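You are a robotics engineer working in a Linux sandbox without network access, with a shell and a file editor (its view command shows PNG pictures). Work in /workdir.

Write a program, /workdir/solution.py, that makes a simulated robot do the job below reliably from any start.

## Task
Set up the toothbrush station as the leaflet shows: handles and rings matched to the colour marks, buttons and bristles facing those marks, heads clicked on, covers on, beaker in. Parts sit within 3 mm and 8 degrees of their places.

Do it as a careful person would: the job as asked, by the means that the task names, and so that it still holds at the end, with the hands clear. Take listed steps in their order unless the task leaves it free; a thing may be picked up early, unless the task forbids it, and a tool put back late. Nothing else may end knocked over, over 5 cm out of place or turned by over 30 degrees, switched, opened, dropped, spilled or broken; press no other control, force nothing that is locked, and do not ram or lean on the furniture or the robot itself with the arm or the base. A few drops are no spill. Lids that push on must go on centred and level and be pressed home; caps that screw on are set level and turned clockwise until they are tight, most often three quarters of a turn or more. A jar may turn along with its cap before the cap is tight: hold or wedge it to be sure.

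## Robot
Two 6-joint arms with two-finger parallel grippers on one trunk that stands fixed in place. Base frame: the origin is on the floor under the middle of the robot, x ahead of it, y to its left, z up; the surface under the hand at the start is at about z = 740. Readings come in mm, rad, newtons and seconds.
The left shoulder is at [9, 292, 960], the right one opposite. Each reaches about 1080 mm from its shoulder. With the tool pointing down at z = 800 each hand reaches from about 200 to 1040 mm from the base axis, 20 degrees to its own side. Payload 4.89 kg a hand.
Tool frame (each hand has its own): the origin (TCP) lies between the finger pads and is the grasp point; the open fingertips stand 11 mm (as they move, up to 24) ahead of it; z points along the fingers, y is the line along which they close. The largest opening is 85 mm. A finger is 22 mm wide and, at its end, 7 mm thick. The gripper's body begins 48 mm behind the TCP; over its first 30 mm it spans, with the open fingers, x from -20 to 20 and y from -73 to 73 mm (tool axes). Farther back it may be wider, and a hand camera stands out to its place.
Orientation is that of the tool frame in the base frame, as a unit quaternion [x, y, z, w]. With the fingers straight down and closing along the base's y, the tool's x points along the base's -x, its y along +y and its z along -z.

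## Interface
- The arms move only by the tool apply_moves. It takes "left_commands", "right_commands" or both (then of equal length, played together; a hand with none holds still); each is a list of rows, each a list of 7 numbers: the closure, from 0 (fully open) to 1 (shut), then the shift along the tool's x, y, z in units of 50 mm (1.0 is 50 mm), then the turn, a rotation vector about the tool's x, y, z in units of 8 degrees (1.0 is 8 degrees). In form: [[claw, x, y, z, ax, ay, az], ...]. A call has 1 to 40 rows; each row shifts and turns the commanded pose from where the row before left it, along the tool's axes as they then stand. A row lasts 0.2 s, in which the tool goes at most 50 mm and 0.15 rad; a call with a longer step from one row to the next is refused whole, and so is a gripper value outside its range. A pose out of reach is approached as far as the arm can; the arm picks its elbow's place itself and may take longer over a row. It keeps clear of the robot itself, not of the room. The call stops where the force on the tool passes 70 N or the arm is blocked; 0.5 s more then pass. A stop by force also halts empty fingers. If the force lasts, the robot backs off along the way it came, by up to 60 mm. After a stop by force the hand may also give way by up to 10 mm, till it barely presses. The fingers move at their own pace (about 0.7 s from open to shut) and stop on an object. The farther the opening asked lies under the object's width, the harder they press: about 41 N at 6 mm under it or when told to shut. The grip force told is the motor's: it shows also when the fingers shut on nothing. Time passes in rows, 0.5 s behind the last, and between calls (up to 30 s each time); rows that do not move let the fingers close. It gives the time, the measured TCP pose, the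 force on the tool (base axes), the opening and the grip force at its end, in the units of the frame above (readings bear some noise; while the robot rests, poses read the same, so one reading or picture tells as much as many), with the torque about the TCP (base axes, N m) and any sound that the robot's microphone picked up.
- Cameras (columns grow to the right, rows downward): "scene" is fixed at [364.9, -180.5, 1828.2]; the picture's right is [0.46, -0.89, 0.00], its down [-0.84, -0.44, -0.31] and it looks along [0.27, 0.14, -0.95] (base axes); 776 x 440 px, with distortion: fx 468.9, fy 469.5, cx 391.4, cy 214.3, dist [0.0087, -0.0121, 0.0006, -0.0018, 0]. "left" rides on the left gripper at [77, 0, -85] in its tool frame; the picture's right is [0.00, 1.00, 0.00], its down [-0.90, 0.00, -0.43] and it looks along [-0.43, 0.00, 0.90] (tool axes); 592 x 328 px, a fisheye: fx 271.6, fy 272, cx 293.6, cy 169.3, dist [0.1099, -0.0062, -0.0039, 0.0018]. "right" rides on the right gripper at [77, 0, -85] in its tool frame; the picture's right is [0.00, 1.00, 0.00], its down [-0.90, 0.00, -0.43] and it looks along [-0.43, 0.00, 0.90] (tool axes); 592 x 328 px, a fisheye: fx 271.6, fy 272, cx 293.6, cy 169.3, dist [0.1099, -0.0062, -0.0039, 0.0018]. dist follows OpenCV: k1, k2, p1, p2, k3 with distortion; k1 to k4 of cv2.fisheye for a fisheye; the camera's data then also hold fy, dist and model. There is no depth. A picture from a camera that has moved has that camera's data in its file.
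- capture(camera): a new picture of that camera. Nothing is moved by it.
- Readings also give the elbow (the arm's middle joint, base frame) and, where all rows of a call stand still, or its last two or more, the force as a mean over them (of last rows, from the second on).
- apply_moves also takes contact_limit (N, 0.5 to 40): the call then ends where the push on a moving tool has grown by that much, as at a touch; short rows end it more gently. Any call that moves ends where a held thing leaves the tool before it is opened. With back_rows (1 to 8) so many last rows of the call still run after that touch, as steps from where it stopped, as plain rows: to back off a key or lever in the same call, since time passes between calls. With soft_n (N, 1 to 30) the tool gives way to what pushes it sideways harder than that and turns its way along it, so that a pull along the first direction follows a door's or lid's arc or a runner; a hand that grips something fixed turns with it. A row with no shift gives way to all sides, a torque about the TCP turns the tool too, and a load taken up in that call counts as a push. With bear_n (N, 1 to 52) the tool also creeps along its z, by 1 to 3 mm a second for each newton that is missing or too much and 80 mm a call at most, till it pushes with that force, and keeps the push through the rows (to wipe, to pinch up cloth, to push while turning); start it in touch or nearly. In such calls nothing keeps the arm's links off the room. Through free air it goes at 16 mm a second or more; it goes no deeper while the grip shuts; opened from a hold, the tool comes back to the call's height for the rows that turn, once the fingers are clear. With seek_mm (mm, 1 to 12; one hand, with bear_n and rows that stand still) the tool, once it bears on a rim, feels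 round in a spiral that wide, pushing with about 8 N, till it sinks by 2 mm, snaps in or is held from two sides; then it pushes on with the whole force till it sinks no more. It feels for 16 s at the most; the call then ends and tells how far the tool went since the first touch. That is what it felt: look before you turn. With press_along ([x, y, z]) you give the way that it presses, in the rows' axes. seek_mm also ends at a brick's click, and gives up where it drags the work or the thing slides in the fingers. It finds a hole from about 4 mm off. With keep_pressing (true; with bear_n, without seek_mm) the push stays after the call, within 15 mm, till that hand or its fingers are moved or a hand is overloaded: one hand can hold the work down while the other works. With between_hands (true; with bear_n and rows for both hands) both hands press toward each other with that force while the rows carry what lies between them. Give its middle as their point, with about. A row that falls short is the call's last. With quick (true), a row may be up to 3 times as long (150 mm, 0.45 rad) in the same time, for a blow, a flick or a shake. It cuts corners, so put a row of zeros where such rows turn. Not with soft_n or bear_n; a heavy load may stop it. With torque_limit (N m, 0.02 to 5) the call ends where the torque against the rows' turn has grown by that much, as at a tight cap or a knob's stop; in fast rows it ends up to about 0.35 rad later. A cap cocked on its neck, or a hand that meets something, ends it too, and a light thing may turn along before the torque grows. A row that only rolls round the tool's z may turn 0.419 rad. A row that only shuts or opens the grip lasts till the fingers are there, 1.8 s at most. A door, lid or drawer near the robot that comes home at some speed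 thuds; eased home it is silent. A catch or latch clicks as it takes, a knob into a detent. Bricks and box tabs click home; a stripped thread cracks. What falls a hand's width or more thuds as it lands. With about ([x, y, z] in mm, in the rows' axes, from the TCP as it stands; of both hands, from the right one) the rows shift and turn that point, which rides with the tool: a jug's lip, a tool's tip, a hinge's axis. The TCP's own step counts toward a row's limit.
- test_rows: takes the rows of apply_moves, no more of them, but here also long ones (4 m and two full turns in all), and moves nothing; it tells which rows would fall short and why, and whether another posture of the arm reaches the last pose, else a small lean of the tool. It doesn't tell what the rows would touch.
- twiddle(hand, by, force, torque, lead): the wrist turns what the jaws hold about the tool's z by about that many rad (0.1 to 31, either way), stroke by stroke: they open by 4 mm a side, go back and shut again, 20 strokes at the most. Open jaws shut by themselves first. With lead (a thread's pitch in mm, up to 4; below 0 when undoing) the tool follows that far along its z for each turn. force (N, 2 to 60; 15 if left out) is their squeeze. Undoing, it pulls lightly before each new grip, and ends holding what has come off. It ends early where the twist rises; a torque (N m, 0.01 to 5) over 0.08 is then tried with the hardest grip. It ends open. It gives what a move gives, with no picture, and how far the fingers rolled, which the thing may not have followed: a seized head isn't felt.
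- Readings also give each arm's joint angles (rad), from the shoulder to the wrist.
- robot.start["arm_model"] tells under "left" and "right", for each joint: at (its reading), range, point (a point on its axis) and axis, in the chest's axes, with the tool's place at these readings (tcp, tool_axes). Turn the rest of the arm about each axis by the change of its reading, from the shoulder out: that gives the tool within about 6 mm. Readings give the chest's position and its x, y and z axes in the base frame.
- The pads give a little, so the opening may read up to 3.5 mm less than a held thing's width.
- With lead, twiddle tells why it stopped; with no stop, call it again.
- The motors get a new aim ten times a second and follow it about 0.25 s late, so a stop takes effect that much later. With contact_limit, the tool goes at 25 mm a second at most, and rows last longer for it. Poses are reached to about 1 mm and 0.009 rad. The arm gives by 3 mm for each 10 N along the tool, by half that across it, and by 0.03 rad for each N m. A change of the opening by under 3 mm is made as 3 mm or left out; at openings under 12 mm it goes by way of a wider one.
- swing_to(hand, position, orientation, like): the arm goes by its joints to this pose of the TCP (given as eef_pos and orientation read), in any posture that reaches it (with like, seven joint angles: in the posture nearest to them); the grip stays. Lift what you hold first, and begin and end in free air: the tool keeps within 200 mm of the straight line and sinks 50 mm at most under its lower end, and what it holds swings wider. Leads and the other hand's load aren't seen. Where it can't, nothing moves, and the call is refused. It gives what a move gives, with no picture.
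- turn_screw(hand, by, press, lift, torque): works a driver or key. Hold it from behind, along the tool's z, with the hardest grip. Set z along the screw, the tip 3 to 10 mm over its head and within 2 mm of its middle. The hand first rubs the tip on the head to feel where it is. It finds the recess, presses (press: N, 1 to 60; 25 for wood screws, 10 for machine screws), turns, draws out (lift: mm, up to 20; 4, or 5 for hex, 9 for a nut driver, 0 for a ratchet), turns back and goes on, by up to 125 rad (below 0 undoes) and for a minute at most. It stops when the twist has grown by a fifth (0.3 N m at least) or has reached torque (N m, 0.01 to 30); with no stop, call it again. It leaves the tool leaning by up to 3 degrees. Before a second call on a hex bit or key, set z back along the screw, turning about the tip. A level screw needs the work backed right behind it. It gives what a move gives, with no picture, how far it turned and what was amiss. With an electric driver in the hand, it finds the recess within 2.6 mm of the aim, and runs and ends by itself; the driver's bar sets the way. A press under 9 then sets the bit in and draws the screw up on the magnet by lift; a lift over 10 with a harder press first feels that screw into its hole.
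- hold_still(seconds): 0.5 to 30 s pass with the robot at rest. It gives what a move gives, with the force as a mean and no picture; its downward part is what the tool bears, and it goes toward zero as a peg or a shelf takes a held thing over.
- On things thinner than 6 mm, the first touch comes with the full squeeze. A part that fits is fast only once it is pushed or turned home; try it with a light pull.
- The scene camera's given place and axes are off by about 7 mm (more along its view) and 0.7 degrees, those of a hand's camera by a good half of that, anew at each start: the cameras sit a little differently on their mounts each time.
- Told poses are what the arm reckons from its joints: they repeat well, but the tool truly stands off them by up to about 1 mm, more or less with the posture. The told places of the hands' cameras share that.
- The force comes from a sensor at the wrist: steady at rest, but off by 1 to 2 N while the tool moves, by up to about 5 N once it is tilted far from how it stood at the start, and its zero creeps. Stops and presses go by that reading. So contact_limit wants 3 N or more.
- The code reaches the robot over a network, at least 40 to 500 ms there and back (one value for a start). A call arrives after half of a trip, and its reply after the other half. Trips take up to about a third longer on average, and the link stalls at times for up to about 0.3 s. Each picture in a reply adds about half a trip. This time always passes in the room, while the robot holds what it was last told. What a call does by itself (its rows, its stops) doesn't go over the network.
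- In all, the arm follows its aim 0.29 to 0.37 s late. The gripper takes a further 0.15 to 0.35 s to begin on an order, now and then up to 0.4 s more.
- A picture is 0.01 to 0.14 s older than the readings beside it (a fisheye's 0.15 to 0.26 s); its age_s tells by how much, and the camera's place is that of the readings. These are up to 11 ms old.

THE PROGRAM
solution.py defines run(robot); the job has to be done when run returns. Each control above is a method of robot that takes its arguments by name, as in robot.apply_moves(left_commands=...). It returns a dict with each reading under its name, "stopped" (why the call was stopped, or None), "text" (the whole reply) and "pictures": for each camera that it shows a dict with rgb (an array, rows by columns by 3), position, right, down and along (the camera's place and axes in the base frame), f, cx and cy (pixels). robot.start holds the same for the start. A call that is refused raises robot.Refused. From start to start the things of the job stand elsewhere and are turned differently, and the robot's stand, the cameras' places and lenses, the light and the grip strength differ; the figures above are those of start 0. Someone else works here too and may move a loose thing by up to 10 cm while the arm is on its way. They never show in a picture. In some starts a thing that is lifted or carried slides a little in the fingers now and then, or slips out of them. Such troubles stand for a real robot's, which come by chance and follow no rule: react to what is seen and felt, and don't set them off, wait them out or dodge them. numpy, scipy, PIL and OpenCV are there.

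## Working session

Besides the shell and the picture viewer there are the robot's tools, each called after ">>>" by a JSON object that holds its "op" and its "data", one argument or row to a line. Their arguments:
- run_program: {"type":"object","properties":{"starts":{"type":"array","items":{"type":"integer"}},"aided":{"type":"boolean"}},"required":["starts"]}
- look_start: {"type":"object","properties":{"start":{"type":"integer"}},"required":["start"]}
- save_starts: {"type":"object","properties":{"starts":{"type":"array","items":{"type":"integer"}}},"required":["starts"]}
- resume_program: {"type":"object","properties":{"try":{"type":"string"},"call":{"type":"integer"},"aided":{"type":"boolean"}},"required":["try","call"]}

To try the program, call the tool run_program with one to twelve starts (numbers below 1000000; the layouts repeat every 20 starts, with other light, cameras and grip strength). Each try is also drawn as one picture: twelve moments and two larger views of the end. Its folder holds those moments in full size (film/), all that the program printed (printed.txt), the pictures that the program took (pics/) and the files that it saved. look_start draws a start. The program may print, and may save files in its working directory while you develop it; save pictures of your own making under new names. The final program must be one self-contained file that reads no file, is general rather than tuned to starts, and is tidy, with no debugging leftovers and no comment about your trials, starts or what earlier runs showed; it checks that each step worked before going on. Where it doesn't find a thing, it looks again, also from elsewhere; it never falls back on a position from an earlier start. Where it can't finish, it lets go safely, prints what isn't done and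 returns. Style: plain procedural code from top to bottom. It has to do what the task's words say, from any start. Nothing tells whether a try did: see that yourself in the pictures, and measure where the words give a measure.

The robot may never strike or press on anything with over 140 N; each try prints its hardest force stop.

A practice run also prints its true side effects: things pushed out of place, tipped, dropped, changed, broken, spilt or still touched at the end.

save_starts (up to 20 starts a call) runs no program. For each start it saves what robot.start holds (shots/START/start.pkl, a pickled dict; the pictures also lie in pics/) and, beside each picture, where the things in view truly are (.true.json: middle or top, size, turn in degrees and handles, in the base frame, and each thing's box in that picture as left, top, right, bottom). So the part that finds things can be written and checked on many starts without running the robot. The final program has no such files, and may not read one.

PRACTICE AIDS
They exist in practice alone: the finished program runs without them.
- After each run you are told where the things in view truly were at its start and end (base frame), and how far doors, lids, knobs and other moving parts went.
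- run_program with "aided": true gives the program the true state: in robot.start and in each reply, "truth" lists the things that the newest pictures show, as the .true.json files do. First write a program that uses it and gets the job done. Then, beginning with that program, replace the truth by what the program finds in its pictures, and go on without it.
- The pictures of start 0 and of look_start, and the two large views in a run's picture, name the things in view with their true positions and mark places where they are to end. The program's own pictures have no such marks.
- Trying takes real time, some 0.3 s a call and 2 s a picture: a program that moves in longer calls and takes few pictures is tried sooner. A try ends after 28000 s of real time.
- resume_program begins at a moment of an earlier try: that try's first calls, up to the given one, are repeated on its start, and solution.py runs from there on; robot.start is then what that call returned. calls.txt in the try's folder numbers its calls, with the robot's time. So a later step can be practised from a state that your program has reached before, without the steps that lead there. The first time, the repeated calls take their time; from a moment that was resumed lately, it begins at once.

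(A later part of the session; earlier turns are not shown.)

```bash
cd /workdir && cat dev/p1*.py dev/p2*.py dev/p3*.py
```

```text
import itertools

import cv2
import numpy as np
from scipy import ndimage
from scipy.optimize import linear_sum_assignment
from scipy.spatial.transform import Rotation

TABLE = 740.0
TRAVEL_HEIGHT = 1065.0
LOOK_HEIGHT = 1015.0
UP = np.array([0.0, 0.0, 1.0])
FINGERS_DOWN = np.diag([-1.0, 1.0, -1.0])
SIDE = {"left": 1, "right": -1}
CAMERA_AT = np.array([77.0, 0.0, -85.0])
CAMERA_AXES = Rotation.from_euler("YZ", [-25.5, 90], degrees=True).as_matrix()

state = {}


# ---------------------------------------------------------------- geometry

def unit(v):
    return v / (np.linalg.norm(v, axis=-1, keepdims=True) + 1e-12)


def wrap(degrees):
    return (degrees + 180) % 360 - 180


def turn(rotation_vector):
    """The matrix of a rotation vector in degrees."""
    return Rotation.from_rotvec(rotation_vector, degrees=True).as_matrix()


def turn_of(matrix):
    return Rotation.from_matrix(matrix).as_rotvec(degrees=True)


def yaw_of(matrix):
    return np.degrees(np.arctan2(-matrix[0, 1], matrix[1, 1]))


def tilt_of(matrix):
    return np.degrees(np.arccos(min(1.0, abs(matrix[2, 2]))))


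def pointing_down(yaw, pitch=0.0):
    """Tool axes: the camera looks along the heading yaw, the fingers lean that way by pitch."""
    return turn([0, 0, yaw]) @ turn([0, -pitch, 0]) @ FINGERS_DOWN


def at_height(place, z):
    return np.array([place[0], place[1], z], float)


# ---------------------------------------------------------------- the arms

def tool_pose(hand):
    reading = state["reading"]
    return np.array(reading[hand + "_eef_pos"], float), Rotation.from_quat(reading[hand + "_orientation"]).as_matrix()


def posture(hand, place, axes):
    """For a tool pose: the arm's heading, its stretch (817 mm at most) and its wrist roll (175 degrees at most)."""
    wrist = place - 242 * axes[:, 2] - state["shoulder"][hand]
    heading = np.arctan2(wrist[1], wrist[0]) + SIDE[hand] * np.arcsin(min(1.0, 133.3 / np.hypot(*wrist[:2])))
    across = np.array([-np.sin(heading), np.cos(heading), 0.0])
    link = unit(np.cross(axes[:, 2], across))
    bend = wrist - 99.7 * link
    stretch = np.linalg.norm(bend - across * (bend @ across))
    return np.degrees(heading), stretch, np.degrees(np.arctan2(link @ -axes[:, 1], link @ -axes[:, 0]))


def wrist_joints(hand, place, axes):
    """For a tool pose: points in the middle of the arm's wrist, from the tool back to the forearm."""
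    across = turn([0, 0, posture(hand, place, axes)[0]])[:, 1]
    wrist = place - 242 * axes[:, 2]
    bend = wrist - 99.7 * unit(np.cross(axes[:, 2], across))
    return np.array([wrist, bend, bend + SIDE[hand] * 67 * across, bend + SIDE[hand] * 133.3 * across])


def in_reach(hand, place, axes, longest=808, roll=166):
    _, stretch, wrist_roll = posture(hand, place, axes)
    return stretch <= longest and abs(wrist_roll) <= roll


def leaned(hand, place, axes):
    """The tool axes, leaned outward as far as it takes to reach the place."""
    for _ in range(120):
        heading, stretch, _ = posture(hand, place, axes)
        if stretch <= 810:
            break
        axes = turn(turn([0, 0, heading]) @ [0, -0.3, 0]) @ axes
    return axes


def lean_and_yaw(hand, place, axes):
    """Splits the tool axes into a lean and a yaw that is unwound as the wrist is."""
    back = -axes[:, 2]
    lean = unit(np.cross(UP, back)) * np.degrees(np.arccos(np.clip(back[2], -1, 1)))
    heading, _, roll = posture(hand, place, axes)
    return lean, heading + roll + wrap(yaw_of(turn(-lean) @ axes) - heading - roll)


def path(hand, start, goals, step):
    """Poses from the start through the goals, one for each row."""
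    poses = []
    for goal in goals:
        (lean0, yaw0), (lean1, yaw1) = lean_and_yaw(hand, *start), lean_and_yaw(hand, *goal)
        swing = np.hypot(np.linalg.norm(lean1 - lean0), yaw1 - yaw0)
        count = int(max(1, np.ceil(np.linalg.norm(goal[0] - start[0]) / step), np.ceil(swing / 7.5)))
        for share in np.arange(1, count + 1) / count:
            place = start[0] + share * (goal[0] - start[0])
            axes = turn(lean0 + share * (lean1 - lean0)) @ pointing_down(yaw0 + share * (yaw1 - yaw0))
            poses.append((place, leaned(hand, place, axes)))
        start = goal
    return poses


def closure(hand):
    return float(np.clip(1 - state["opening"][hand] / 85, 0, 1))


def play(robot, hand, rows, **options):
    """Plays the rows; returns why they were stopped, if they were."""
    for first in range(0, len(rows), 40):
        state["reading"] = robot.apply_moves(**{hand + "_commands": rows[first:first + 40]}, **options)
        state["snapped"] |= "snap" in str(state["reading"].get("heard"))
        if state["reading"]["stopped"]:
            break
    return state["reading"]["stopped"]


def move(robot, hand, *goals, step=45.0, rest=3, **options):
    """Moves the tool through the goals (place, axes) and lets it come to rest."""
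    place, axes = tool_pose(hand)
    rows = []
    for next_place, next_axes in path(hand, (place, axes), goals, step):
        swing = turn_of(axes.T @ next_axes)
        count = int(np.linalg.norm(swing) // 8.4) + 1
        for _ in range(count):
            rows.append([closure(hand), *(axes.T @ (next_place - place) / 50 / count).tolist(), *(swing / 8 / count).tolist()])
            axes = axes @ turn(swing / count)
        place = next_place
    return play(robot, hand, rows + [[closure(hand), 0, 0, 0, 0, 0, 0]] * rest, **options)


def set_fingers(robot, hand, opening):
    state["opening"][hand] = opening
    play(robot, hand, [[closure(hand), 0, 0, 0, 0, 0, 0]])
    return state["reading"][hand + "_gripper_width"]


def finger_reach(opening):
    """How far the fingertips stand ahead of the TCP."""
    return np.sqrt(57.15 ** 2 - (opening / 2 - 5.4) ** 2) - 32.4


def viewing_pose(hand, target, height, yaw, pitch):
    """The tool pose at this height from which the camera looks at the target, leaned outward if the arm needs that."""
    outward = turn([0, 0, posture(hand, target, FINGERS_DOWN)[0]]) @ [0, -1, 0]
    for lean in range(0, 28, 3):
        axes = turn(outward * lean) @ pointing_down(yaw, pitch)
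        line, camera = axes @ CAMERA_AXES[:, 2], axes @ CAMERA_AT
        place = target + line * (height + camera[2] - target[2]) / line[2] - camera
        place = np.clip(place, [340, -600, 0], [940, 650, height])
        if posture(hand, place, axes)[1] <= 810:
            break
    return place, axes


def start_up(robot):
    chest = np.array(robot.start["chest position"])
    state.update(reading=robot.start, opening={hand: 85.0 for hand in SIDE},
                 shoulder={hand: chest + robot.start["arm_model"][hand]["point"][0] for hand in SIDE},
                 mount={hand: np.zeros(6) for hand in SIDE}, gains={hand: np.ones(3) for hand in SIDE},
                 parked=set(), things=[], marks=[], holding=None, snapped=False)
    for hand in SIDE:
        balance_colours(make_view(hand, robot.start["pictures"][hand], tool_pose(hand), 85.0))


# ---------------------------------------------------------------- pictures

def look(robot, hand):
    """A view: a picture of the hand's camera with all that is needed to measure in it."""
    picture = robot.capture(camera=hand)["pictures"][hand]
    return make_view(hand, picture, tool_pose(hand), state["reading"][hand + "_gripper_width"])


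def make_view(hand, picture, tool, opening):
    rgb = np.float32(picture["rgb"])
    rgb += np.minimum(rgb, 1.7 * (255 - rgb)) * np.float32(state["gains"][hand] - 1)
    view = {"hand": hand, "tool": tool, "opening": opening, "rgb": rgb, "maps": {},
            "dist": np.array(picture["dist"], float), "focal": np.array([picture["f"], picture["fy"]]),
            "middle": np.array([picture["cx"], picture["cy"]])}
    return mounted(view)


def balance_colours(view):
    """Notes the gains that give the table its usual blue in this camera, judging by where it does not glare."""
    grid = grid_over((350.0, 850.0, -450.0, 500.0), 8.0)
    pixels = project(view, np.dstack([grid, np.full(grid.shape[:2], TABLE)]))
    colours = sample(view["rgb"], pixels)[sample(view["free"], pixels) > 0.99] + 1
    matt = colours[np.argsort(colours.sum(axis=1))[len(colours) // 10:len(colours) // 2]]
    state["gains"][view["hand"]] = np.clip([0.79, 1.0, 1.2] / np.median(matt / matt[:, 1:2], axis=0), 0.8, 1.25)


def shifted(view, mount):
    """The view with its camera shifted (mm) and turned (degrees) from its nominal place on the tool."""
    place, axes = joined(view["tool"], (CAMERA_AT, CAMERA_AXES))
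    return dict(view, place=place + axes @ mount[:3], axes=axes @ turn(mount[3:]))


def mounted(view):
    """The view with the measured mount of its camera, and with a mask of what the fingers leave free."""
    view = shifted(view, state["mount"][view["hand"]])
    free = np.ones(view["rgb"].shape[:2], np.uint8)
    place, axes = view["tool"]
    for points in finger_blocks(view["opening"]):
        cv2.fillConvexPoly(free, cv2.convexHull(project(view, place + points @ axes.T).round().astype(np.int32)), 0)
    return dict(view, free=cv2.erode(free, np.ones((3, 3), np.uint8)).astype(np.float32))


def finger_blocks(opening):
    """The corners of convex blocks that make up both fingers, in the tool frame."""
    y, z = opening / 2, finger_reach(opening)
    blocks = [(11, [(y, z), (y + 7.5, z), (y + 12, z - 14), (y + 22, z - 40), (y, z - 40)]),
              (19.5, [(y + 1, z - 42), (y + 5, z - 37), (y + 12, z - 37), (y + 28, z - 42), (y + 34, z - 52),
                      (62, -48), (62, -75), (6, -75)])]
    return [np.array([(x, side * b, c) for x in (-half, half) for b, c in corners]) for half, corners in blocks for side in (-1, 1)]


def project(view, points):
    """Pixels of points in the base frame, through the fisheye."""
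    q = (points - view["place"]) @ view["axes"]
    radius = np.hypot(q[..., 0], q[..., 1]) + 1e-9
    angle = np.arctan2(radius, q[..., 2])
    bent = angle * np.polyval([*view["dist"][::-1], 1], angle ** 2)
    return q[..., :2] * (bent / radius)[..., None] * view["focal"] + view["middle"]


def sample(image, pixels):
    """The image's values at the pixels; 0 outside it."""
    flat = pixels.reshape(-1, 2).astype(np.float32)
    rows = np.resize(flat, (len(flat) // 1000 + 1, 1000, 2))
    values = cv2.remap(image, rows, None, cv2.INTER_LINEAR)
    return values.reshape(-1, *image.shape[2:])[:len(flat)].reshape(*pixels.shape[:-1], *image.shape[2:])


# Each paint's hue, the spread of its hue and the saturation that it has at least.
PAINTS = {"green": (135, 32, 0.2), "orange": (21, 22, 0.42), "purple": (268, 32, 0.2), "pink": (338, 28, 0.12),
          "teal": (182, 17, 0.45), "table": (211, 19, 0.14), "wood": (33, 20, 0.2)}
COLOURS = ("green", "orange", "purple", "pink")
UNPAINTED = ("any", "clear", "shaded")


def paint_map(view, paint):
    """How well each pixel matches the paint, from 0 to 1."""
    maps = view["maps"]
    if not maps:
        hue, saturation, value = cv2.split(cv2.cvtColor(cv2.GaussianBlur(view["rgb"], (0, 0), 0.6) / 255, cv2.COLOR_RGB2HSV))
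        for name, (middle, spread, least) in PAINTS.items():
            maps[name] = (np.clip(2.5 * (1 - abs(wrap(hue - middle)) / spread), 0, 1)
                          * np.clip(0.5 + (saturation - least) / min(0.16, 0.8 * least), 0, 1) * np.clip(value * 25 - 0.8, 0, 1))
        maps["coloured"] = np.max([maps[name] for name in COLOURS], axis=0)
        maps["white"] = view["rgb"].min(axis=2) / 255
        maps["dark"] = 1 - value
    return maps[paint]


# ---------------------------------------------------------------- shapes
# A solid is a list of convex pieces (paint, points); later pieces hide earlier ones. Its origin is the middle of
# its foot, and its front (button, bristles, colour marks) faces -y.

SOCKETS = (-115.0, -60.0, -5.0, 50.0)
SEAT = 110.0
BASE_TOP = 34.0
PEGS = (-82.5, -27.5, 27.5, 82.5)
RACK_TOP = 8.0


def rim(z, a, b=None, power=2.0, x=0.0, y=0.0):
    """Points on a level ellipse, or on a rounded box if the power is higher."""
    angles = np.linspace(0, 2 * np.pi, 48, endpoint=False)
    flat = np.c_[np.cos(angles), np.sin(angles)]
    flat = np.sign(flat) * abs(flat) ** (2 / power) * [a, b or a] + [x, y]
    return np.c_[flat, np.full(len(flat), z)]


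def box(xs, ys, zs):
    return np.array([(x, y, z) for x in xs for y in ys for z in zs], float)


def cone(*levels):
    return np.vstack([rim(z, radius) for z, radius in levels])


def disc(z, radius, *ys):
    """An upright disc that faces the front."""
    return np.vstack([rim(y, radius, y=z)[:, [0, 2, 1]] for y in ys])


def base_solid(marks):
    return ([("white", box((-150, 150), (-45, 45), (2, BASE_TOP))), ("dark", rim(BASE_TOP, 26.3, x=SEAT))]
            + [("dark", box((x - 16.2, x + 16.2), (-14.2, 14.2), [BASE_TOP])) for x in SOCKETS]
            + [(colour, box((x - 16.3, x + 16.3), (-38.3, -23.5), [BASE_TOP])) for colour, x in zip(marks, SOCKETS)])


def handle_solid(colour):
    return [(colour, np.vstack([rim(z, 15.3, 13.5, 3.3) for z in (0.5, 117.5)])),
            ("white", cone((118, 6.6), (127.5, 6.6))), ("any", cone((127.5, 2), (148.5, 2)))]


def ring_solid(colour):
    return [(colour, cone((0.5, 10.9), (8.5, 10.9))), ("any", rim(8.3, 7.4))]


HEAD = [("white", cone((0.5, 6.55), (25.2, 6.55), (42, 3.65))), ("white", cone((42, 3.65), (58, 3.3))),
        ("white", disc(64.2, 5.1, -8.3, -2)), ("white", np.vstack([disc(64.2, 6.6, -2, 1.2), disc(64.2, 5.6, 3)]))]
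COVER = [("clear", cone((0, 12.9), (79, 12.9))), ("white", cone((78.6, 13.25), (83.1, 13.25), (85.3, 11.7))), ("any", rim(85.3, 11.7))]
BEAKER = [("teal", cone((0.8, 25.1), (82, 29.1))), ("any", rim(82, 27.2))]
RACK = [("white", box((-104.7, 104.7), (-27, 27), (5, RACK_TOP)))]


def solid_of(kind, colour):
    return {"handle": handle_solid(colour), "ring": ring_solid(colour), "head": HEAD, "cover": COVER, "beaker": BEAKER}[kind]


def shaded(solid):
    """The solid as it shows in the gripper's shadow, where its white pieces may be darker than what lies behind."""
    return [("shaded" if paint == "white" else paint, points) for paint, points in solid]


def points_of(solid):
    return np.vstack([points for _, points in solid])


def length_of(solid):
    return points_of(solid)[:, 2].max()


def middle_of(solid, pose):
    return placed(pose, UP * length_of(solid) / 2)


def placed(pose, points):
    return pose[0] + np.asarray(points, float) @ pose[1].T


def relative(frame, pose):
    return (pose[0] - frame[0]) @ frame[1], frame[1].T @ pose[1]


def joined(frame, pose):
    return placed(frame, pose[0]), frame[1] @ pose[1]


def inverse(pose):
    return relative(pose, (np.zeros(3), np.eye(3)))


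def upright(place, yaw=0.0, z=TABLE):
    return at_height(place, z), turn([0, 0, yaw])


def laid(frame, solid, roll=0.0):
    """The pose of a solid that lies with its middle at the frame's origin and its top toward the frame's x."""
    return joined(frame, (np.array([-length_of(solid) / 2, 0, 0]), turn([0, 90, 0]) @ turn([0, 0, roll])))


def is_lying(pose):
    return tilt_of(pose[1]) > 30


def heading_of(pose):
    """The way in which the top of a lying solid points."""
    return np.degrees(np.arctan2(pose[1][1, 2], pose[1][0, 2]))


def nudged(pose, frame, change):
    """The pose, shifted (mm) and turned (degrees) along and about the axes of the frame."""
    swing = turn(frame[1] @ change[3:6])
    return placed(frame, change[:3]) + swing @ (pose[0] - frame[0]), swing @ pose[1]


# ---------------------------------------------------------------- fitting solids to pictures

def silhouette(view, solid, pose):
    """For each piece: its paint, points of its visible outline, their pixels and the outward directions there."""
    hulls = []
    for paint, points in solid:
        seen = (placed(pose, points) - view["place"]) @ view["axes"]
        if seen[:, 2].min() < 10:
            return []
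        if np.ptp(points[:, 2]) == 0 and (view["place"] - placed(pose, points[0])) @ pose[1][:, 2] < 0:
            continue
        flat = (seen[:, :2] / seen[:, 2:] * view["focal"]).astype(np.float32)
        corners = cv2.convexHull(flat, returnPoints=False).ravel()
        corners = np.append(corners, corners[0])
        hulls.append((paint, points[corners], flat[corners]))
    outlines = []
    for index, (paint, points, flat) in enumerate(hulls):
        run = np.r_[0, np.cumsum(np.linalg.norm(np.diff(flat, axis=0), axis=1))]
        stations = np.arange(1.0, run[-1], max(2.0, run[-1] / 160))
        here, ahead = (np.stack([np.interp(at, run, column) for column in points.T], 1) for at in (stations, stations + 0.1))
        seen = (placed(pose, here) - view["place"]) @ view["axes"]
        keep = np.ones(len(here), bool)
        for other, (other_paint, _, corners) in enumerate(hulls):
            if other > index or (other < index and other_paint == paint):
                sides = unit(np.diff(corners, axis=0))[:, ::-1] * [1, -1]
                outside = (seen[:, :2] / seen[:, 2:] * view["focal"]) @ sides.T - np.sum(sides * corners[:-1], axis=1)
                keep &= outside.max(axis=1) > 1
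        pixels = project(view, placed(pose, here[keep]))
        normals = unit(project(view, placed(pose, ahead[keep])) - pixels)[:, ::-1] * [1, -1]
        if len(pixels):
            outlines.append((paint, here[keep], pixels, normals))
    return outlines


def edge_profiles(view, paint, pixels, normals, reach):
    """Along each normal: the steps taken, the picture's slope, and how much each step looks like the paint's edge."""
    steps = np.arange(-np.ceil(reach) - 4, np.ceil(reach) + 4.1, 0.5)
    line = pixels[:, None] + steps[:, None] * normals[:, None]
    rgb = sample(view["rgb"], line)
    slope = np.sqrt((rgb[:, 5:-3] - rgb[:, 3:-5]) ** 2 @ [0.4, 0.45, 0.15])
    strength = slope / (slope + 4 + 0.03 * rgb[:, 4:-4].max(axis=2))
    if paint not in UNPAINTED:
        match = sample(paint_map(view, paint), line)
        drop = match[:, :-8] - match[:, 8:]
        strength *= np.clip(drop * (14 if paint in ("white", "dark") else 2), 0, 1)
    free = sample(view["free"], line[:, 4:-4]) > 0.99
    return steps[4:-4], slope, strength * free, free[:, len(free.T) // 2]


def find_edges(view, solid, pose, reach):
    """Points of the solid's outline, the edges found within reach (mm) of them, their normals and their weights."""
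    found = [(np.zeros((0, 3)), np.zeros((0, 2)), np.zeros((0, 2)), np.zeros(0))]
    for paint, points, pixels, normals in silhouette(view, solid, pose):
        span = max(1.5, reach * view["focal"][0] / np.linalg.norm(placed(pose, points.mean(axis=0)) - view["place"]))
        steps, slope, strength, free = edge_profiles(view, paint, pixels, normals, span)
        is_peak = (slope >= np.roll(slope, 1, axis=1)) & (slope >= np.roll(slope, -1, axis=1)) & (abs(steps) <= span + 1)
        merit = strength * is_peak * np.exp(-0.5 * (steps / span) ** 2)
        rows, best = np.arange(len(points)), merit.argmax(axis=1)
        share = np.clip(slope - 0.55 * slope[rows, best, None], 0, None) * (abs(steps - steps[best, None]) <= 1.5)
        offset = share @ steps / (share.sum(axis=1) + 1e-9)
        weight = (strength * is_peak)[rows, best] * (merit[rows, best] > 0.1)
        found.append((points[free], (pixels + offset[:, None] * normals)[free], normals[free], weight[free]))
    return [np.concatenate(column) for column in zip(*found)]


def misses(view, pose, edges):
    points, pixels, normals, _ = edges
    return np.sum((project(view, placed(pose, points)) - pixels) * normals, axis=1)


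def without(view, solid, pose):
    """The view with the solid masked out."""
    free = view["free"].copy()
    for _, points in solid:
        cv2.fillConvexPoly(free, cv2.convexHull(project(view, placed(pose, points)).round().astype(np.int32)), 0)
    return dict(view, free=np.minimum(view["free"], cv2.erode(free, np.ones((5, 5), np.uint8))))


def agreement(views, solid, pose, reach=0.7):
    """The share of the solid's outline that lies on edges of the pictures."""
    shares = [np.zeros(10)]
    for view in views:
        edges = find_edges(view, solid, pose, reach)
        span = max(1.0, reach * view["focal"][0] / np.linalg.norm(pose[0] - view["place"]))
        shares.append(edges[3] * np.exp(-0.5 * (misses(view, pose, edges) / span) ** 2))
    return np.concatenate(shares).mean()


def settle(sightings_of, slack, reaches):
    """The values for which solids lie best on their edges; slack tells how large each is expected to be.

    sightings_of gives a list of (view, solid, pose) for the values. Edges are sought within each reach in turn.
    """
    slack = np.array(slack, float)
    loose = np.flatnonzero(slack)
    values = np.zeros(len(slack))

    def errors(tried):
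        return np.concatenate([misses(view, pose, found) for (view, _, pose), found in zip(sightings_of(tried), edges)])

    for reach in reaches:
        edges = [find_edges(*sighting, reach) for sighting in sightings_of(values)]
        weights = np.concatenate([found[3] for found in edges])
        error = errors(values)
        slopes = np.stack([(errors(values + 0.01 * np.eye(len(slack))[k]) - error) / 0.01 for k in loose], axis=1)
        step = np.zeros(len(loose))
        for width in (2.0, 1.0, 0.6, 0.5, 0.5):
            trust = weights / (1 + ((error + slopes @ step) / (width * max(1.0, reach))) ** 2)
            normal = slopes.T @ (slopes * trust[:, None]) + np.diag(slack[loose] ** -2)
            step = -np.linalg.solve(normal, slopes.T @ (trust * error) + values[loose] / slack[loose] ** 2)
        values[loose] += step
    return values


def fit(views, solid, pose, slack, reaches=(4, 2, 1, 0.7), frame=None):
    """The pose in which the solid lies on its edges in the views; slack is meant along and about the frame's axes."""
    def sightings_of(change):
        moved = nudged(pose, frame or pose, change)
        return [(view, solid, moved) for view in views]

    return nudged(pose, frame or pose, settle(sightings_of, slack, reaches))
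```

```bash
cd /workdir && cat dev/p4*.py dev/p5*.py
```

```text
# ---------------------------------------------------------------- finding things

WORK_AREA = (270.0, 1030.0, -620.0, 680.0)


def area_around(place, radius):
    return place[0] - radius, place[0] + radius + 0.1, place[1] - radius, place[1] + radius + 0.1


def grid_over(area, cell):
    return np.stack(np.meshgrid(np.arange(*area[:2], cell), np.arange(*area[2:], cell), indexing="ij"), axis=-1)


def from_above(views, paint, grid, height):
    """How much the views together see the paint at this height over each cell."""
    points = np.dstack([grid, np.full(grid.shape[:2], TABLE + height)])
    seen, total = 0.0, 1e-6
    for view in views:
        pixels = project(view, points)
        weight = sample(view["free"], pixels) * (300 / np.linalg.norm(points - view["place"], axis=-1)) ** 2
        seen, total = seen + weight * sample(paint_map(view, paint), pixels), total + weight
    return np.float32(seen / total)


def contrast(image, inside, outside):
    return cv2.filter2D(image, -1, inside / inside.sum() - outside / outside.sum(), borderType=cv2.BORDER_REPLICATE)


def peaks_of(score, most, size=11):
    """The cells at which the score peaks, the highest first."""
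    cells = np.argwhere((score == ndimage.maximum_filter(score, size)) & (score > max(0.04, 0.2 * score.max())))
    return sorted(map(tuple, cells), key=lambda cell: -score[cell])[:most]


def best_placings(grid, radius, yaws, score_of, most):
    """The poses in which a pattern scores best. score_of gets the x and y of a patch of cells in the pattern's frame."""
    cell = grid[1, 0, 0] - grid[0, 0, 0]
    patch = grid_over(area_around((0, 0), radius // cell * cell), cell)
    scores = np.array([score_of(*np.moveaxis(patch @ turn([0, 0, yaw])[:2, :2], -1, 0)) for yaw in yaws])
    peaks = peaks_of(scores.max(axis=0), most, len(patch) // 2)
    return [upright(grid[peak], yaws[scores.argmax(axis=0)[peak]]) for peak in peaks]


def best_fixture(views, solid, starts, least):
    """Of the fits from these starts, the one that agrees best with the views; None if it agrees too little."""
    poses = [fit(views, solid, start, (5, 5, 0, 0, 0, 3), (8, 5, 3, 1.5)) for start in starts]
    shares = [agreement(views, solid, pose, 3) - 0.05 * rank for rank, pose in enumerate(poses)]
    return poses[np.argmax(shares)] if max(shares, default=0) > least else None


def slab(x, y, length, width):
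    """The cells on a slab, and those around it."""
    gap = np.maximum(abs(x) - length / 2, abs(y) - width / 2)
    return gap < -2, (gap > 3) & (gap < 12)


def find_base(views, area=WORK_AREA):
    """The base's pose; None if it is not seen."""
    grid = grid_over(area, 4.0)
    white, coloured = (from_above(views, paint, grid, BASE_TOP) for paint in ("white", "coloured"))

    def score_of(x, y):
        top, around = slab(x, y, 300, 90)
        off_socket = np.min([abs(x - socket) for socket in SOCKETS], axis=0)
        top &= (off_socket > 20) | (y > 18)
        return contrast(coloured, (off_socket < 15) & (abs(y + 31) < 7), top) + contrast(white, top, around)

    return best_fixture(views, base_solid([]), best_placings(grid, 172, range(0, 360, 3), score_of, 4), 0.18)


def read_marks(views, base):
    """The colours of the base's marks, in the order of the sockets."""
    spots = placed(base, [[(x + dx, -31, 0) for dx in range(-12, 13, 3)] for x in SOCKETS])[..., :2]
    shares = np.array([from_above(views, colour, spots, BASE_TOP).mean(axis=1) for colour in COLOURS])
    return [COLOURS[k] for k in linear_sum_assignment(-shares.T)[1]]


def find_rack(views, area=WORK_AREA):
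    """The pose of the grey plate that holds the heads; None if it is not seen."""
    grid = grid_over(area, 3.0)
    white, wood, table = (from_above(views, paint, grid, RACK_TOP) for paint in ("white", "wood", "table"))
    grey = np.minimum(white, 0.75) - 0.4 * wood - 0.2 * table

    def score_of(x, y):
        top, around = slab(x, y, 210, 54)
        sides = [around & (y > 27), around & (y < -27), around & (abs(x) > 105)]
        return np.min([contrast(grey, top, side) for side in sides], axis=0)

    return best_fixture(views, RACK, best_placings(grid, 126, range(0, 180, 3), score_of, 4), 0.35)


# For each kind: the heights at which it is looked for, the radii (from, to) that show its paint there,
# and the radii that do not.
SIGNS = {"handle": ((10, 60, 110), (0, 12), (22, 28)), "ring": ((6,), (7, 11), (15, 20)),
         "head": ((25, 40, 55, 66), (0, 3.5), (9, 13)), "cover": ((84,), (0, 11), (16, 20)),
         "beaker": ((10, 45, 78), (0, 25), (40, 46))}


def nearest_views(views, place, most=5):
    """The nearest of the views that show the place."""
    showing = [view for view in views if sample(view["free"], project(view, place[None]))[0] > 0.5]
    return sorted(showing, key=lambda view: np.linalg.norm(view["place"] - place))[:most]


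def find_standing(views, kind, colour, area, ground=0.0):
    """The poses of what may be parts of this kind that stand in the area, so high over the table."""
    heights, inner, outer = SIGNS[kind]
    solid = solid_of(kind, colour)
    paint = solid[1 if kind == "cover" else 0][0]
    grid = grid_over(area, 2.0)
    radii = np.linalg.norm(grid_over(area_around((0, 0), outer[1] // 2 * 2), 2.0), axis=-1)
    inside, outside = ((low <= radii) & (radii <= high) for low, high in (inner, outer))
    score = np.mean([contrast(from_above(views, paint, grid, ground + height), inside, outside) for height in heights], axis=0)
    found = []
    for peak in peaks_of(score, 5 if colour else 12):
        start = upright(grid[peak], 0, TABLE + ground)
        near = nearest_views(views, middle_of(solid, start))
        if near:
            found.append(fit(near, solid, start, (8, 8, 0, 0, 0, 0), (8, 4, 2, 1)))
    return found


# For each kind as it lies: the length and width of what shows its paint, and the turns about its axis that look different.
SIGNS_LYING = {"handle": (118, 28, (0, 90)), "ring": (10, 22, (0,)), "head": (70, 11, range(0, 360, 60)),
               "cover": (85, 26, (0,)), "beaker": (82, 54, (0,))}


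def fit_lying(views, solid, pose, reaches):
    """The pose in which a lying solid, which may lean on something, lies on its edges in the views."""
    middle = middle_of(solid, pose)
    return fit(views, solid, pose, (5, 5, 3, 8, 3, 6), reaches, upright(middle, heading_of(pose), middle[2]))


def cap_seen(views, pose):
    """How white the views show the whole width of a lying cover's cap."""
    across = placed(pose, UP * 82) + np.outer(range(-9, 10, 3), unit(np.cross(UP, pose[1][:, 2])))
    return np.mean([sample(paint_map(view, "white"), project(view, across)).min() for view in views])


def best_lying(views, kind, solid, frame):
    """Of the fits that start with the solid lying along the frame's x, either way round, the one that agrees best."""
    length, _, rolls = SIGNS_LYING[kind]
    ends = [joined(frame, joined((np.zeros(3), turn([0, 0, yaw])), ([(length_of(solid) - length) / 2, 0, 0], np.eye(3))))
            for yaw in (0, 180)]
    poses = [fit_lying(views, solid, laid(end, solid, roll), (9, 6, 3, 1.5)) for end in ends for roll in rolls]
    best = max(poses, key=lambda pose: agreement(views, solid, pose, 1.0) + (cap_seen(views, pose) if kind == "cover" else 0))
    return fit_lying(views, solid, best, (2, 1))


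def find_lying(views, kind, colour, area, ground=0.0):
    """The poses of what may be parts of this kind that lie in the area, so high over the table."""
    length, width, _ = SIGNS_LYING[kind]
    solid = solid_of(kind, colour)
    grid = grid_over(area, 2.0)
    paint = solid[1 if kind == "cover" else 0][0]
    seen = from_above(views, paint, grid, ground + width / 2)
    if paint == "white":
        seen *= abs(bulk_over(grid) - ground) < 15

    def score_of(x, y):
        top, around = slab(x, y, length, width)
        sides = [contrast(seen, top, around & (y * side > width / 2)) for side in (1, -1)]
        return np.min(sides, axis=0) + contrast(seen, top, around)

    found = []
    for place, axes in best_placings(grid, length / 2 + 20, range(0, 180, 10), score_of, 5 if colour else 14):
        place = place + UP * (ground + width / 2)
        near = nearest_views(views, place, 4)
        if near:
            found.append(best_lying(near, kind, solid, (place, axes)))
    return found


def best_yaw(views, solid, pose, yaws):
    """Of the fits that start with the solid turned by these yaws, the one that agrees best."""
    starts = [fit(views, solid, (pose[0], pose[1] @ turn([0, 0, yaw])), (2, 2, 0, 0, 0, 10), (2, 1)) for yaw in yaws]
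    best = max(starts, key=lambda start: agreement(views, solid, start, 0.5))
    return fit(views, solid, best, (2, 2, 0, 0, 0, 15), (1.2, 1, 0.7))


def button_seen(views, colour, pose):
    """Well over 0 if the views show a handle's white button and bar on its front, or its back blank; under 0 if it is the other way round."""
    total = 0.0
    for view, side in itertools.product(views, (1, -1)):
        facing = -side * unit(view["place"] - placed(pose, [0, 0, 70])) @ pose[1][:, 1]
        pixels = project(view, placed(pose, [[(x, -14 * side, z) for x in (-9.5, 0, 9.5)] for z in (30, 46, 56, 71, 86, 102)]))
        if facing > 0.15 and sample(view["free"], pixels).min() > 0.5:
            white = np.log(sample(paint_map(view, "white"), pixels) + 0.03)
            bar = min(white[1:3, 1]) - max(white[0, 1], white[3, 1], white[1:3, ::2].min())
            button = white[4, 1] - max(white[3, 1], white[5, 1], white[4, ::2].min())
            blank = max(bar, button) < 0.08 and sample(paint_map(view, colour), pixels[[1, 2, 4], 1]).min() > 0.6
            total += side * (-0.3 if blank else np.clip([bar, button], 0, 0.3).sum())
    return total


def along_bristles(views, pose):
    """The pose of a head, turned to the direction of its bristles in those views that show them from the side."""
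    grid = grid_over((-9.0, 9.1, -8.4, -1.9), 0.2)
    points = placed(pose, np.dstack([grid, np.full(grid.shape[:2], 64.2)]))
    slopes = np.zeros(1)
    for view in views:
        if abs(unit(view["place"] - points[45, 16]) @ pose[1][:, 1]) < 0.45:
            pixels = project(view, points)
            grey = sample(view["rgb"], pixels) @ [0.3, 0.55, 0.15]
            slope = ndimage.gaussian_filter(grey, 1.5, order=(1, 0)) + 1j * ndimage.gaussian_filter(grey, 1.5, order=(0, 1))
            slope *= ndimage.minimum_filter(sample(view["free"], pixels), 9) > 0.99
            slopes = np.append(slopes, slope[5:-5, 5:-5])
    angles, yaw = wrap(2 * np.angle(slopes, deg=True)) / 2, 0.0
    for _ in range(8):
        weights = abs(slopes) ** 2 * np.exp(-0.5 * ((angles - yaw) / 15) ** 2)
        yaw = weights @ angles / (weights.sum() + 1e-9)
    return pose[0], pose[1] @ turn([0, 0, yaw])


def with_yaw(views, kind, colour, pose):
    """The pose of a part, with its yaw measured if it is a standing handle or head."""
    if is_lying(pose):
        return pose
    if kind == "head":
        return best_yaw(views, HEAD, pose, range(0, 360, 24))
    if kind == "handle":
        pose = best_yaw(views, handle_solid(colour), pose, range(0, 180, 20))
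        return pose if button_seen(views, colour, pose) > 0 else (pose[0], pose[1] @ turn([0, 0, 180]))
    return pose


def refined(far_views, close_views, part, pose):
    """The pose of a part, which is roughly known, measured closely."""
    if is_lying(pose):
        return fit_lying(far_views + close_views, shaded(part["solid"]), pose, (2, 1, 0.7))
    if part["kind"] in ("handle", "head"):
        pose = fit(far_views + close_views, shaded(part["solid"]), pose, (2, 2, 0, 0, 0, 5), (2, 1, 0.7))
    pose = fit(close_views[-2:], shaded(part["solid"]), pose, (2, 2, 0, 0, 0, 0), (2, 1, 0.7))
    return along_bristles(close_views, pose) if part["kind"] == "head" else pose


# ---------------------------------------------------------------- obstacles

CELL = 4.0
LEVELS = np.arange(6.0, 270.0, 8.0)


def carve(views, area=WORK_AREA):
    """Notes the space through which the views see the bare table."""
    grid = grid_over(WORK_AREA, CELL)
    clear = state.setdefault("clear", np.zeros((*grid.shape[:2], len(LEVELS)), np.float32))
    chosen = np.all((grid >= area[::2]) & (grid <= area[1::2]), axis=-1)
    points = np.stack(np.broadcast_arrays(grid[chosen, :1], grid[chosen, 1:], TABLE + LEVELS), axis=-1)
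    for view in views:
        bare = cv2.erode(paint_map(view, "table") * view["free"], np.ones((2, 2), np.uint8))
        clear[chosen] += sample(bare, project(view, points))


def footprint(points, grid, margin=0.0):
    """The cells of the grid that lie under the points' hull, or within the margin of it."""
    corners = cv2.convexHull(np.float32(points[:, :2]))[:, 0]
    sides = unit(np.roll(corners, -1, axis=0) - corners)[:, ::-1] * [1, -1]
    near = np.all((grid > corners.min(axis=0) - margin) & (grid < corners.max(axis=0) + margin), axis=-1)
    near[near] = (grid[near] @ sides.T - np.sum(sides * corners, axis=1)).max(axis=1) < margin
    return near


def heights_over(grid, ignored=()):
    """How high the things on the table stand over each cell: the known ones, and all that was not seen through."""
    seen_through = state["clear"] > 1.5
    seen_through[..., -1] = True
    unknown = np.where(seen_through[..., 0], 0.0, LEVELS[seen_through.argmax(axis=-1)])
    for row in range(1, len(unknown)):  # The leaflet leans back from its foot.
        unknown[row] = np.minimum(unknown[row], np.maximum(unknown[row - 1], 30) + 3.5 * CELL)
    cells = np.moveaxis((grid - WORK_AREA[::2]) / CELL, -1, 0)
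    heights = ndimage.map_coordinates(ndimage.grey_opening(unknown, 3), cells, order=0, mode="nearest")
    things = [thing for thing in state["things"] if thing["pose"]]
    for thing in things:
        heights[footprint(placed(thing["pose"], points_of(thing["solid"])), grid, 14)] = 0
    for thing in things:
        if not any(thing is other for other in ignored):
            for _, points in thing["solid"]:
                points = placed(thing["pose"], points)
                under = footprint(points, grid, 0.5)
                heights[under] = np.maximum(heights[under], points[:, 2].max() - TABLE)
    return heights


def bulk_over(places):
    """How high the bulky things, such as the base and the leaflet, stand over these places."""
    heights = ndimage.grey_opening(heights_over(grid_over(WORK_AREA, CELL), loose_parts()), 11)
    cells = np.moveaxis((places[..., :2] - WORK_AREA[::2]) / CELL, -1, 0)
    return ndimage.map_coordinates(ndimage.grey_dilation(heights, 3), cells, order=0, mode="nearest")


def clearance_near(place, ignored):
    """A function that tells how far a hand in a tool pose near the place stays from all but the ignored things."""
    grid, wide_grid = grid_over(area_around(place, 180), 3.0), grid_over(area_around(place, 400), 5.0)
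    free = heights_over(grid, ignored)[..., None] <= np.arange(0.0, 290.0, 3.0)
    field = (ndimage.distance_transform_edt(free) - ndimage.distance_transform_edt(~free)) * 3.0
    tops = TABLE + ndimage.maximum_filter(heights_over(wide_grid, ignored), 23)

    def clearance(hand, tool, opening):
        cloud, joints = gripper_points(opening), wrist_joints(hand, *tool)
        points = placed(tool, cloud)
        from_things = ndimage.map_coordinates(field, (points - at_height(grid[0, 0], TABLE)).T / 3.0, order=1, cval=50.0) - 1
        from_table = points[cloud[:, 2] < -10, 2] - TABLE
        under_wrist = joints[:, 2] - 58 - ndimage.map_coordinates(tops, (joints[:, :2] - wide_grid[0, 0]).T / 5.0, order=0)
        return min(from_things.min(), from_table.min(), under_wrist.min())

    return clearance


def gripper_points(opening):
    """Points on the outside of the fingers, the gripper's body, the camera and the wrist, in the tool frame."""
    clouds = [cone(*[(z, 42) for z in range(-78, -190, -16)], (-78, 30), (-200, 60), (-240, 75))[::2],
              box(range(45, 101, 11), range(-24, 25, 12), (-62, -85, -110))]
    for block in finger_blocks(opening):
        side = block[:len(block) // 2]
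        loop = np.linspace(side, np.roll(side, -1, axis=0), 7).reshape(-1, 3)
        clouds += [loop * [share, 1, 1] for share in (-1, -0.5, 0, 0.5, 1)]
    return np.vstack(clouds)


# ---------------------------------------------------------------- choosing grips

# For each kind: how high over its foot the TCP holds it, its width there, and how far under that the fingers are told to close.
GRIPS = {"handle": (119.0, 27.0, 9.0), "ring": (26.7, 22.0, 4.0), "head": (32.0, 13.0, 13.0),
         "cover": (75.0, 26.0, 4.0), "beaker": (75.0, 57.0, 4.0)}
# Handles and the eight-sided stems of the heads are held by their flats.
GRIP_YAWS = {"handle": range(0, 360, 90), "head": np.arange(22.5, 360, 45)}
# For each kind: how far from its foot it may be held as it lies. The first is the place by which it is stood up.
GRIPS_LYING = {"handle": (65, 45, 85), "ring": (4.5,), "head": (19, 10), "cover": (55, 35, 15, 70), "beaker": (60,)}
# The pitches of the fingers from which a quarter turn stands a lying part up.
LEANS = (-45, -55)
# For each kind: how high over its place its foot is clear of what takes it.
ENTRY = {"handle": 20.0, "ring": 31.0, "head": 22.0, "cover": 79.0, "beaker": 12.0}


def open_width(kind, width):
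    return width + (15 if kind == "head" else 11)


def tool_on(pose, kind, grip):
    """The pose of the tool that holds a part by this grip, whose yaw is meant against the part."""
    sine, cosine = np.sin(np.radians(grip["pitch"])), np.cos(np.radians(grip["pitch"]))
    if "along" not in grip:
        raised = 9 * abs(sine) if kind == "ring" else 0.0
        return joined(pose, (UP * (GRIPS[kind][0] + raised), pointing_down(grip["yaw"], grip["pitch"])))
    axes = pointing_down(heading_of(pose) + grip["yaw"], grip["pitch"])
    spot, tip = placed(pose, UP * grip["along"]), finger_reach(grip["width"])
    lowest = max(spot[2] - min(14, grip["width"] / 2 - 2), TABLE + 1.6)
    return at_height(spot - axes @ [22 * sine * cosine, 0, tip], lowest + tip * cosine + 11 * abs(sine)), axes


def merit_of(hand, tool, rise, room):
    """How good a tool pose is, by its clearance and by how easily the arm reaches it and rises from it."""
    if not in_reach(hand, *tool) or not in_reach(hand, tool[0] + UP * rise, tool[1]):
        return -np.inf
    _, stretch, roll = posture(hand, at_height(tool[0], TRAVEL_HEIGHT), tool[1])
    return (min(room, 6) * 3 + min(room, 15) * 0.3 - max(0, stretch - 780) * 0.04 - max(0, abs(roll) - 140) * 0.05
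            - max(0, -SIDE[hand] * tool[0][1]) * 0.004)


def plan_move(part, goal, at_goal, hands=tuple(SIDE)):
    """The best way to bring a standing part to the goal pose: a dict with the hand, the grip and the goal, or None."""
    kind = part["kind"]
    room_here = clearance_near(part["pose"][0], [part] if part["slot"] is None else at_goal)
    room_there = clearance_near(goal[0], [part] + at_goal)
    yaws = GRIP_YAWS.get(kind, range(0, 360, 15))
    best = None
    for pitch in (0, 10, -10, 20, -20, 30, -30):
        ends = []
        for pose, room, rise in ((part["pose"], room_here, 45), (goal, room_there, ENTRY[kind] + 10)):
            merits = {}
            for yaw in yaws:
                width = GRIPS[kind][1] + (4 if kind == "handle" and yaw % 180 else 0)
                tool = tool_on(pose, kind, {"yaw": yaw, "pitch": pitch})
                for hand in hands:
                    clear = room(hand, tool, open_width(kind, width))
                    merits[hand, yaw] = merit_of(hand, tool, rise, clear), clear, width
            ends.append(merits)
        for (hand, yaw), (merit, clear, width) in ends[0].items():
            for last_yaw in [yaw] if kind in GRIP_YAWS else yaws:
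                last_merit, last_clear, _ = ends[1][hand, last_yaw]
                total = merit + last_merit - abs(pitch) * (0.3 if kind == "ring" else 0.15) - abs(np.sin(np.radians(last_yaw))) * 1.5
                if total > (best["merit"] if best else -np.inf):
                    best = {"merit": total, "hand": hand, "yaw": yaw, "last yaw": last_yaw, "pitch": pitch,
                            "width": width, "clearance": min(clear, last_clear)}
    return best


def plan_lift(part, hands=tuple(SIDE)):
    """The best grip on a lying part: a leaning one that can stand it up, or else one from above that can move it."""
    kind, pose = part["kind"], part["pose"]
    room = clearance_near(middle_of(part["solid"], pose), [part])
    width = GRIPS[kind][1] + (4 if kind == "handle" and abs(pose[1][2, 1]) > 0.7 else 0)
    slope = np.degrees(np.arcsin(pose[1][2, 2]))
    grips = [(0, lean + slope, GRIPS_LYING[kind][0], 8) for lean in LEANS]
    grips += itertools.product((0, 180), (0, 20, -20), GRIPS_LYING[kind], [0])
    plans = []
    for hand, (yaw, pitch, along, bonus) in itertools.product(hands, grips):
        plan = {"hand": hand, "yaw": yaw, "pitch": pitch, "along": along, "width": width}
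        tool = tool_on(pose, kind, plan)
        clear = room(hand, tool, open_width(kind, width))
        merit = merit_of(hand, tool, 45, clear) + bonus - 0.03 * (abs(pitch) + abs(along - GRIPS_LYING[kind][0]))
        plans.append(dict(plan, merit=merit, clearance=clear))
    best = max(plans, key=lambda plan: plan["merit"])
    return best if best["merit"] > -np.inf else None


def free_spot(near):
    """A place on the table with room around it."""
    grid = grid_over((440.0, 760.0, -420.0, 480.0), CELL)
    room = ndimage.distance_transform_edt(heights_over(grid) < 3) * CELL
    merit = np.minimum(room, 120) - 0.1 * np.linalg.norm(grid - near[:2], axis=-1)
    return at_height(grid.reshape(-1, 2)[merit.argmax()], TABLE)


def plan_rest(part, plan, held):
    """Where to put a held part down: standing, or if the grip does not allow that, lying ready for a leaning grip."""
    hand, kind, solid = plan["hand"], part["kind"], part["solid"]
    spot = free_spot(tool_pose(hand)[0])
    room = clearance_near(spot, [part])
    pitch = -np.degrees(np.arctan2(held[1][0, 2], -held[1][2, 2]))
    stands = abs(pitch) < 55
    rests = []
    for yaw in range(0, 360, 15):
        axes = pointing_down(yaw, pitch if stands else pitch - 90 * np.sign(pitch)) @ held[1]
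        pose = at_height(spot - middle_of(solid, (0, axes)), TABLE - (points_of(solid) @ axes[2]).min()), axes
        tools = [joined(pose, inverse(held))]
        if not stands:
            tools.append(tool_on(pose, kind, dict(plan, yaw=0, pitch=LEANS[1], along=GRIPS_LYING[kind][0])))
        rests.append((sum(merit_of(hand, tool, 45, room(hand, tool, plan["width"] + 15)) for tool in tools), pose))
    return max(rests, key=lambda rest: rest[0])[1]
```

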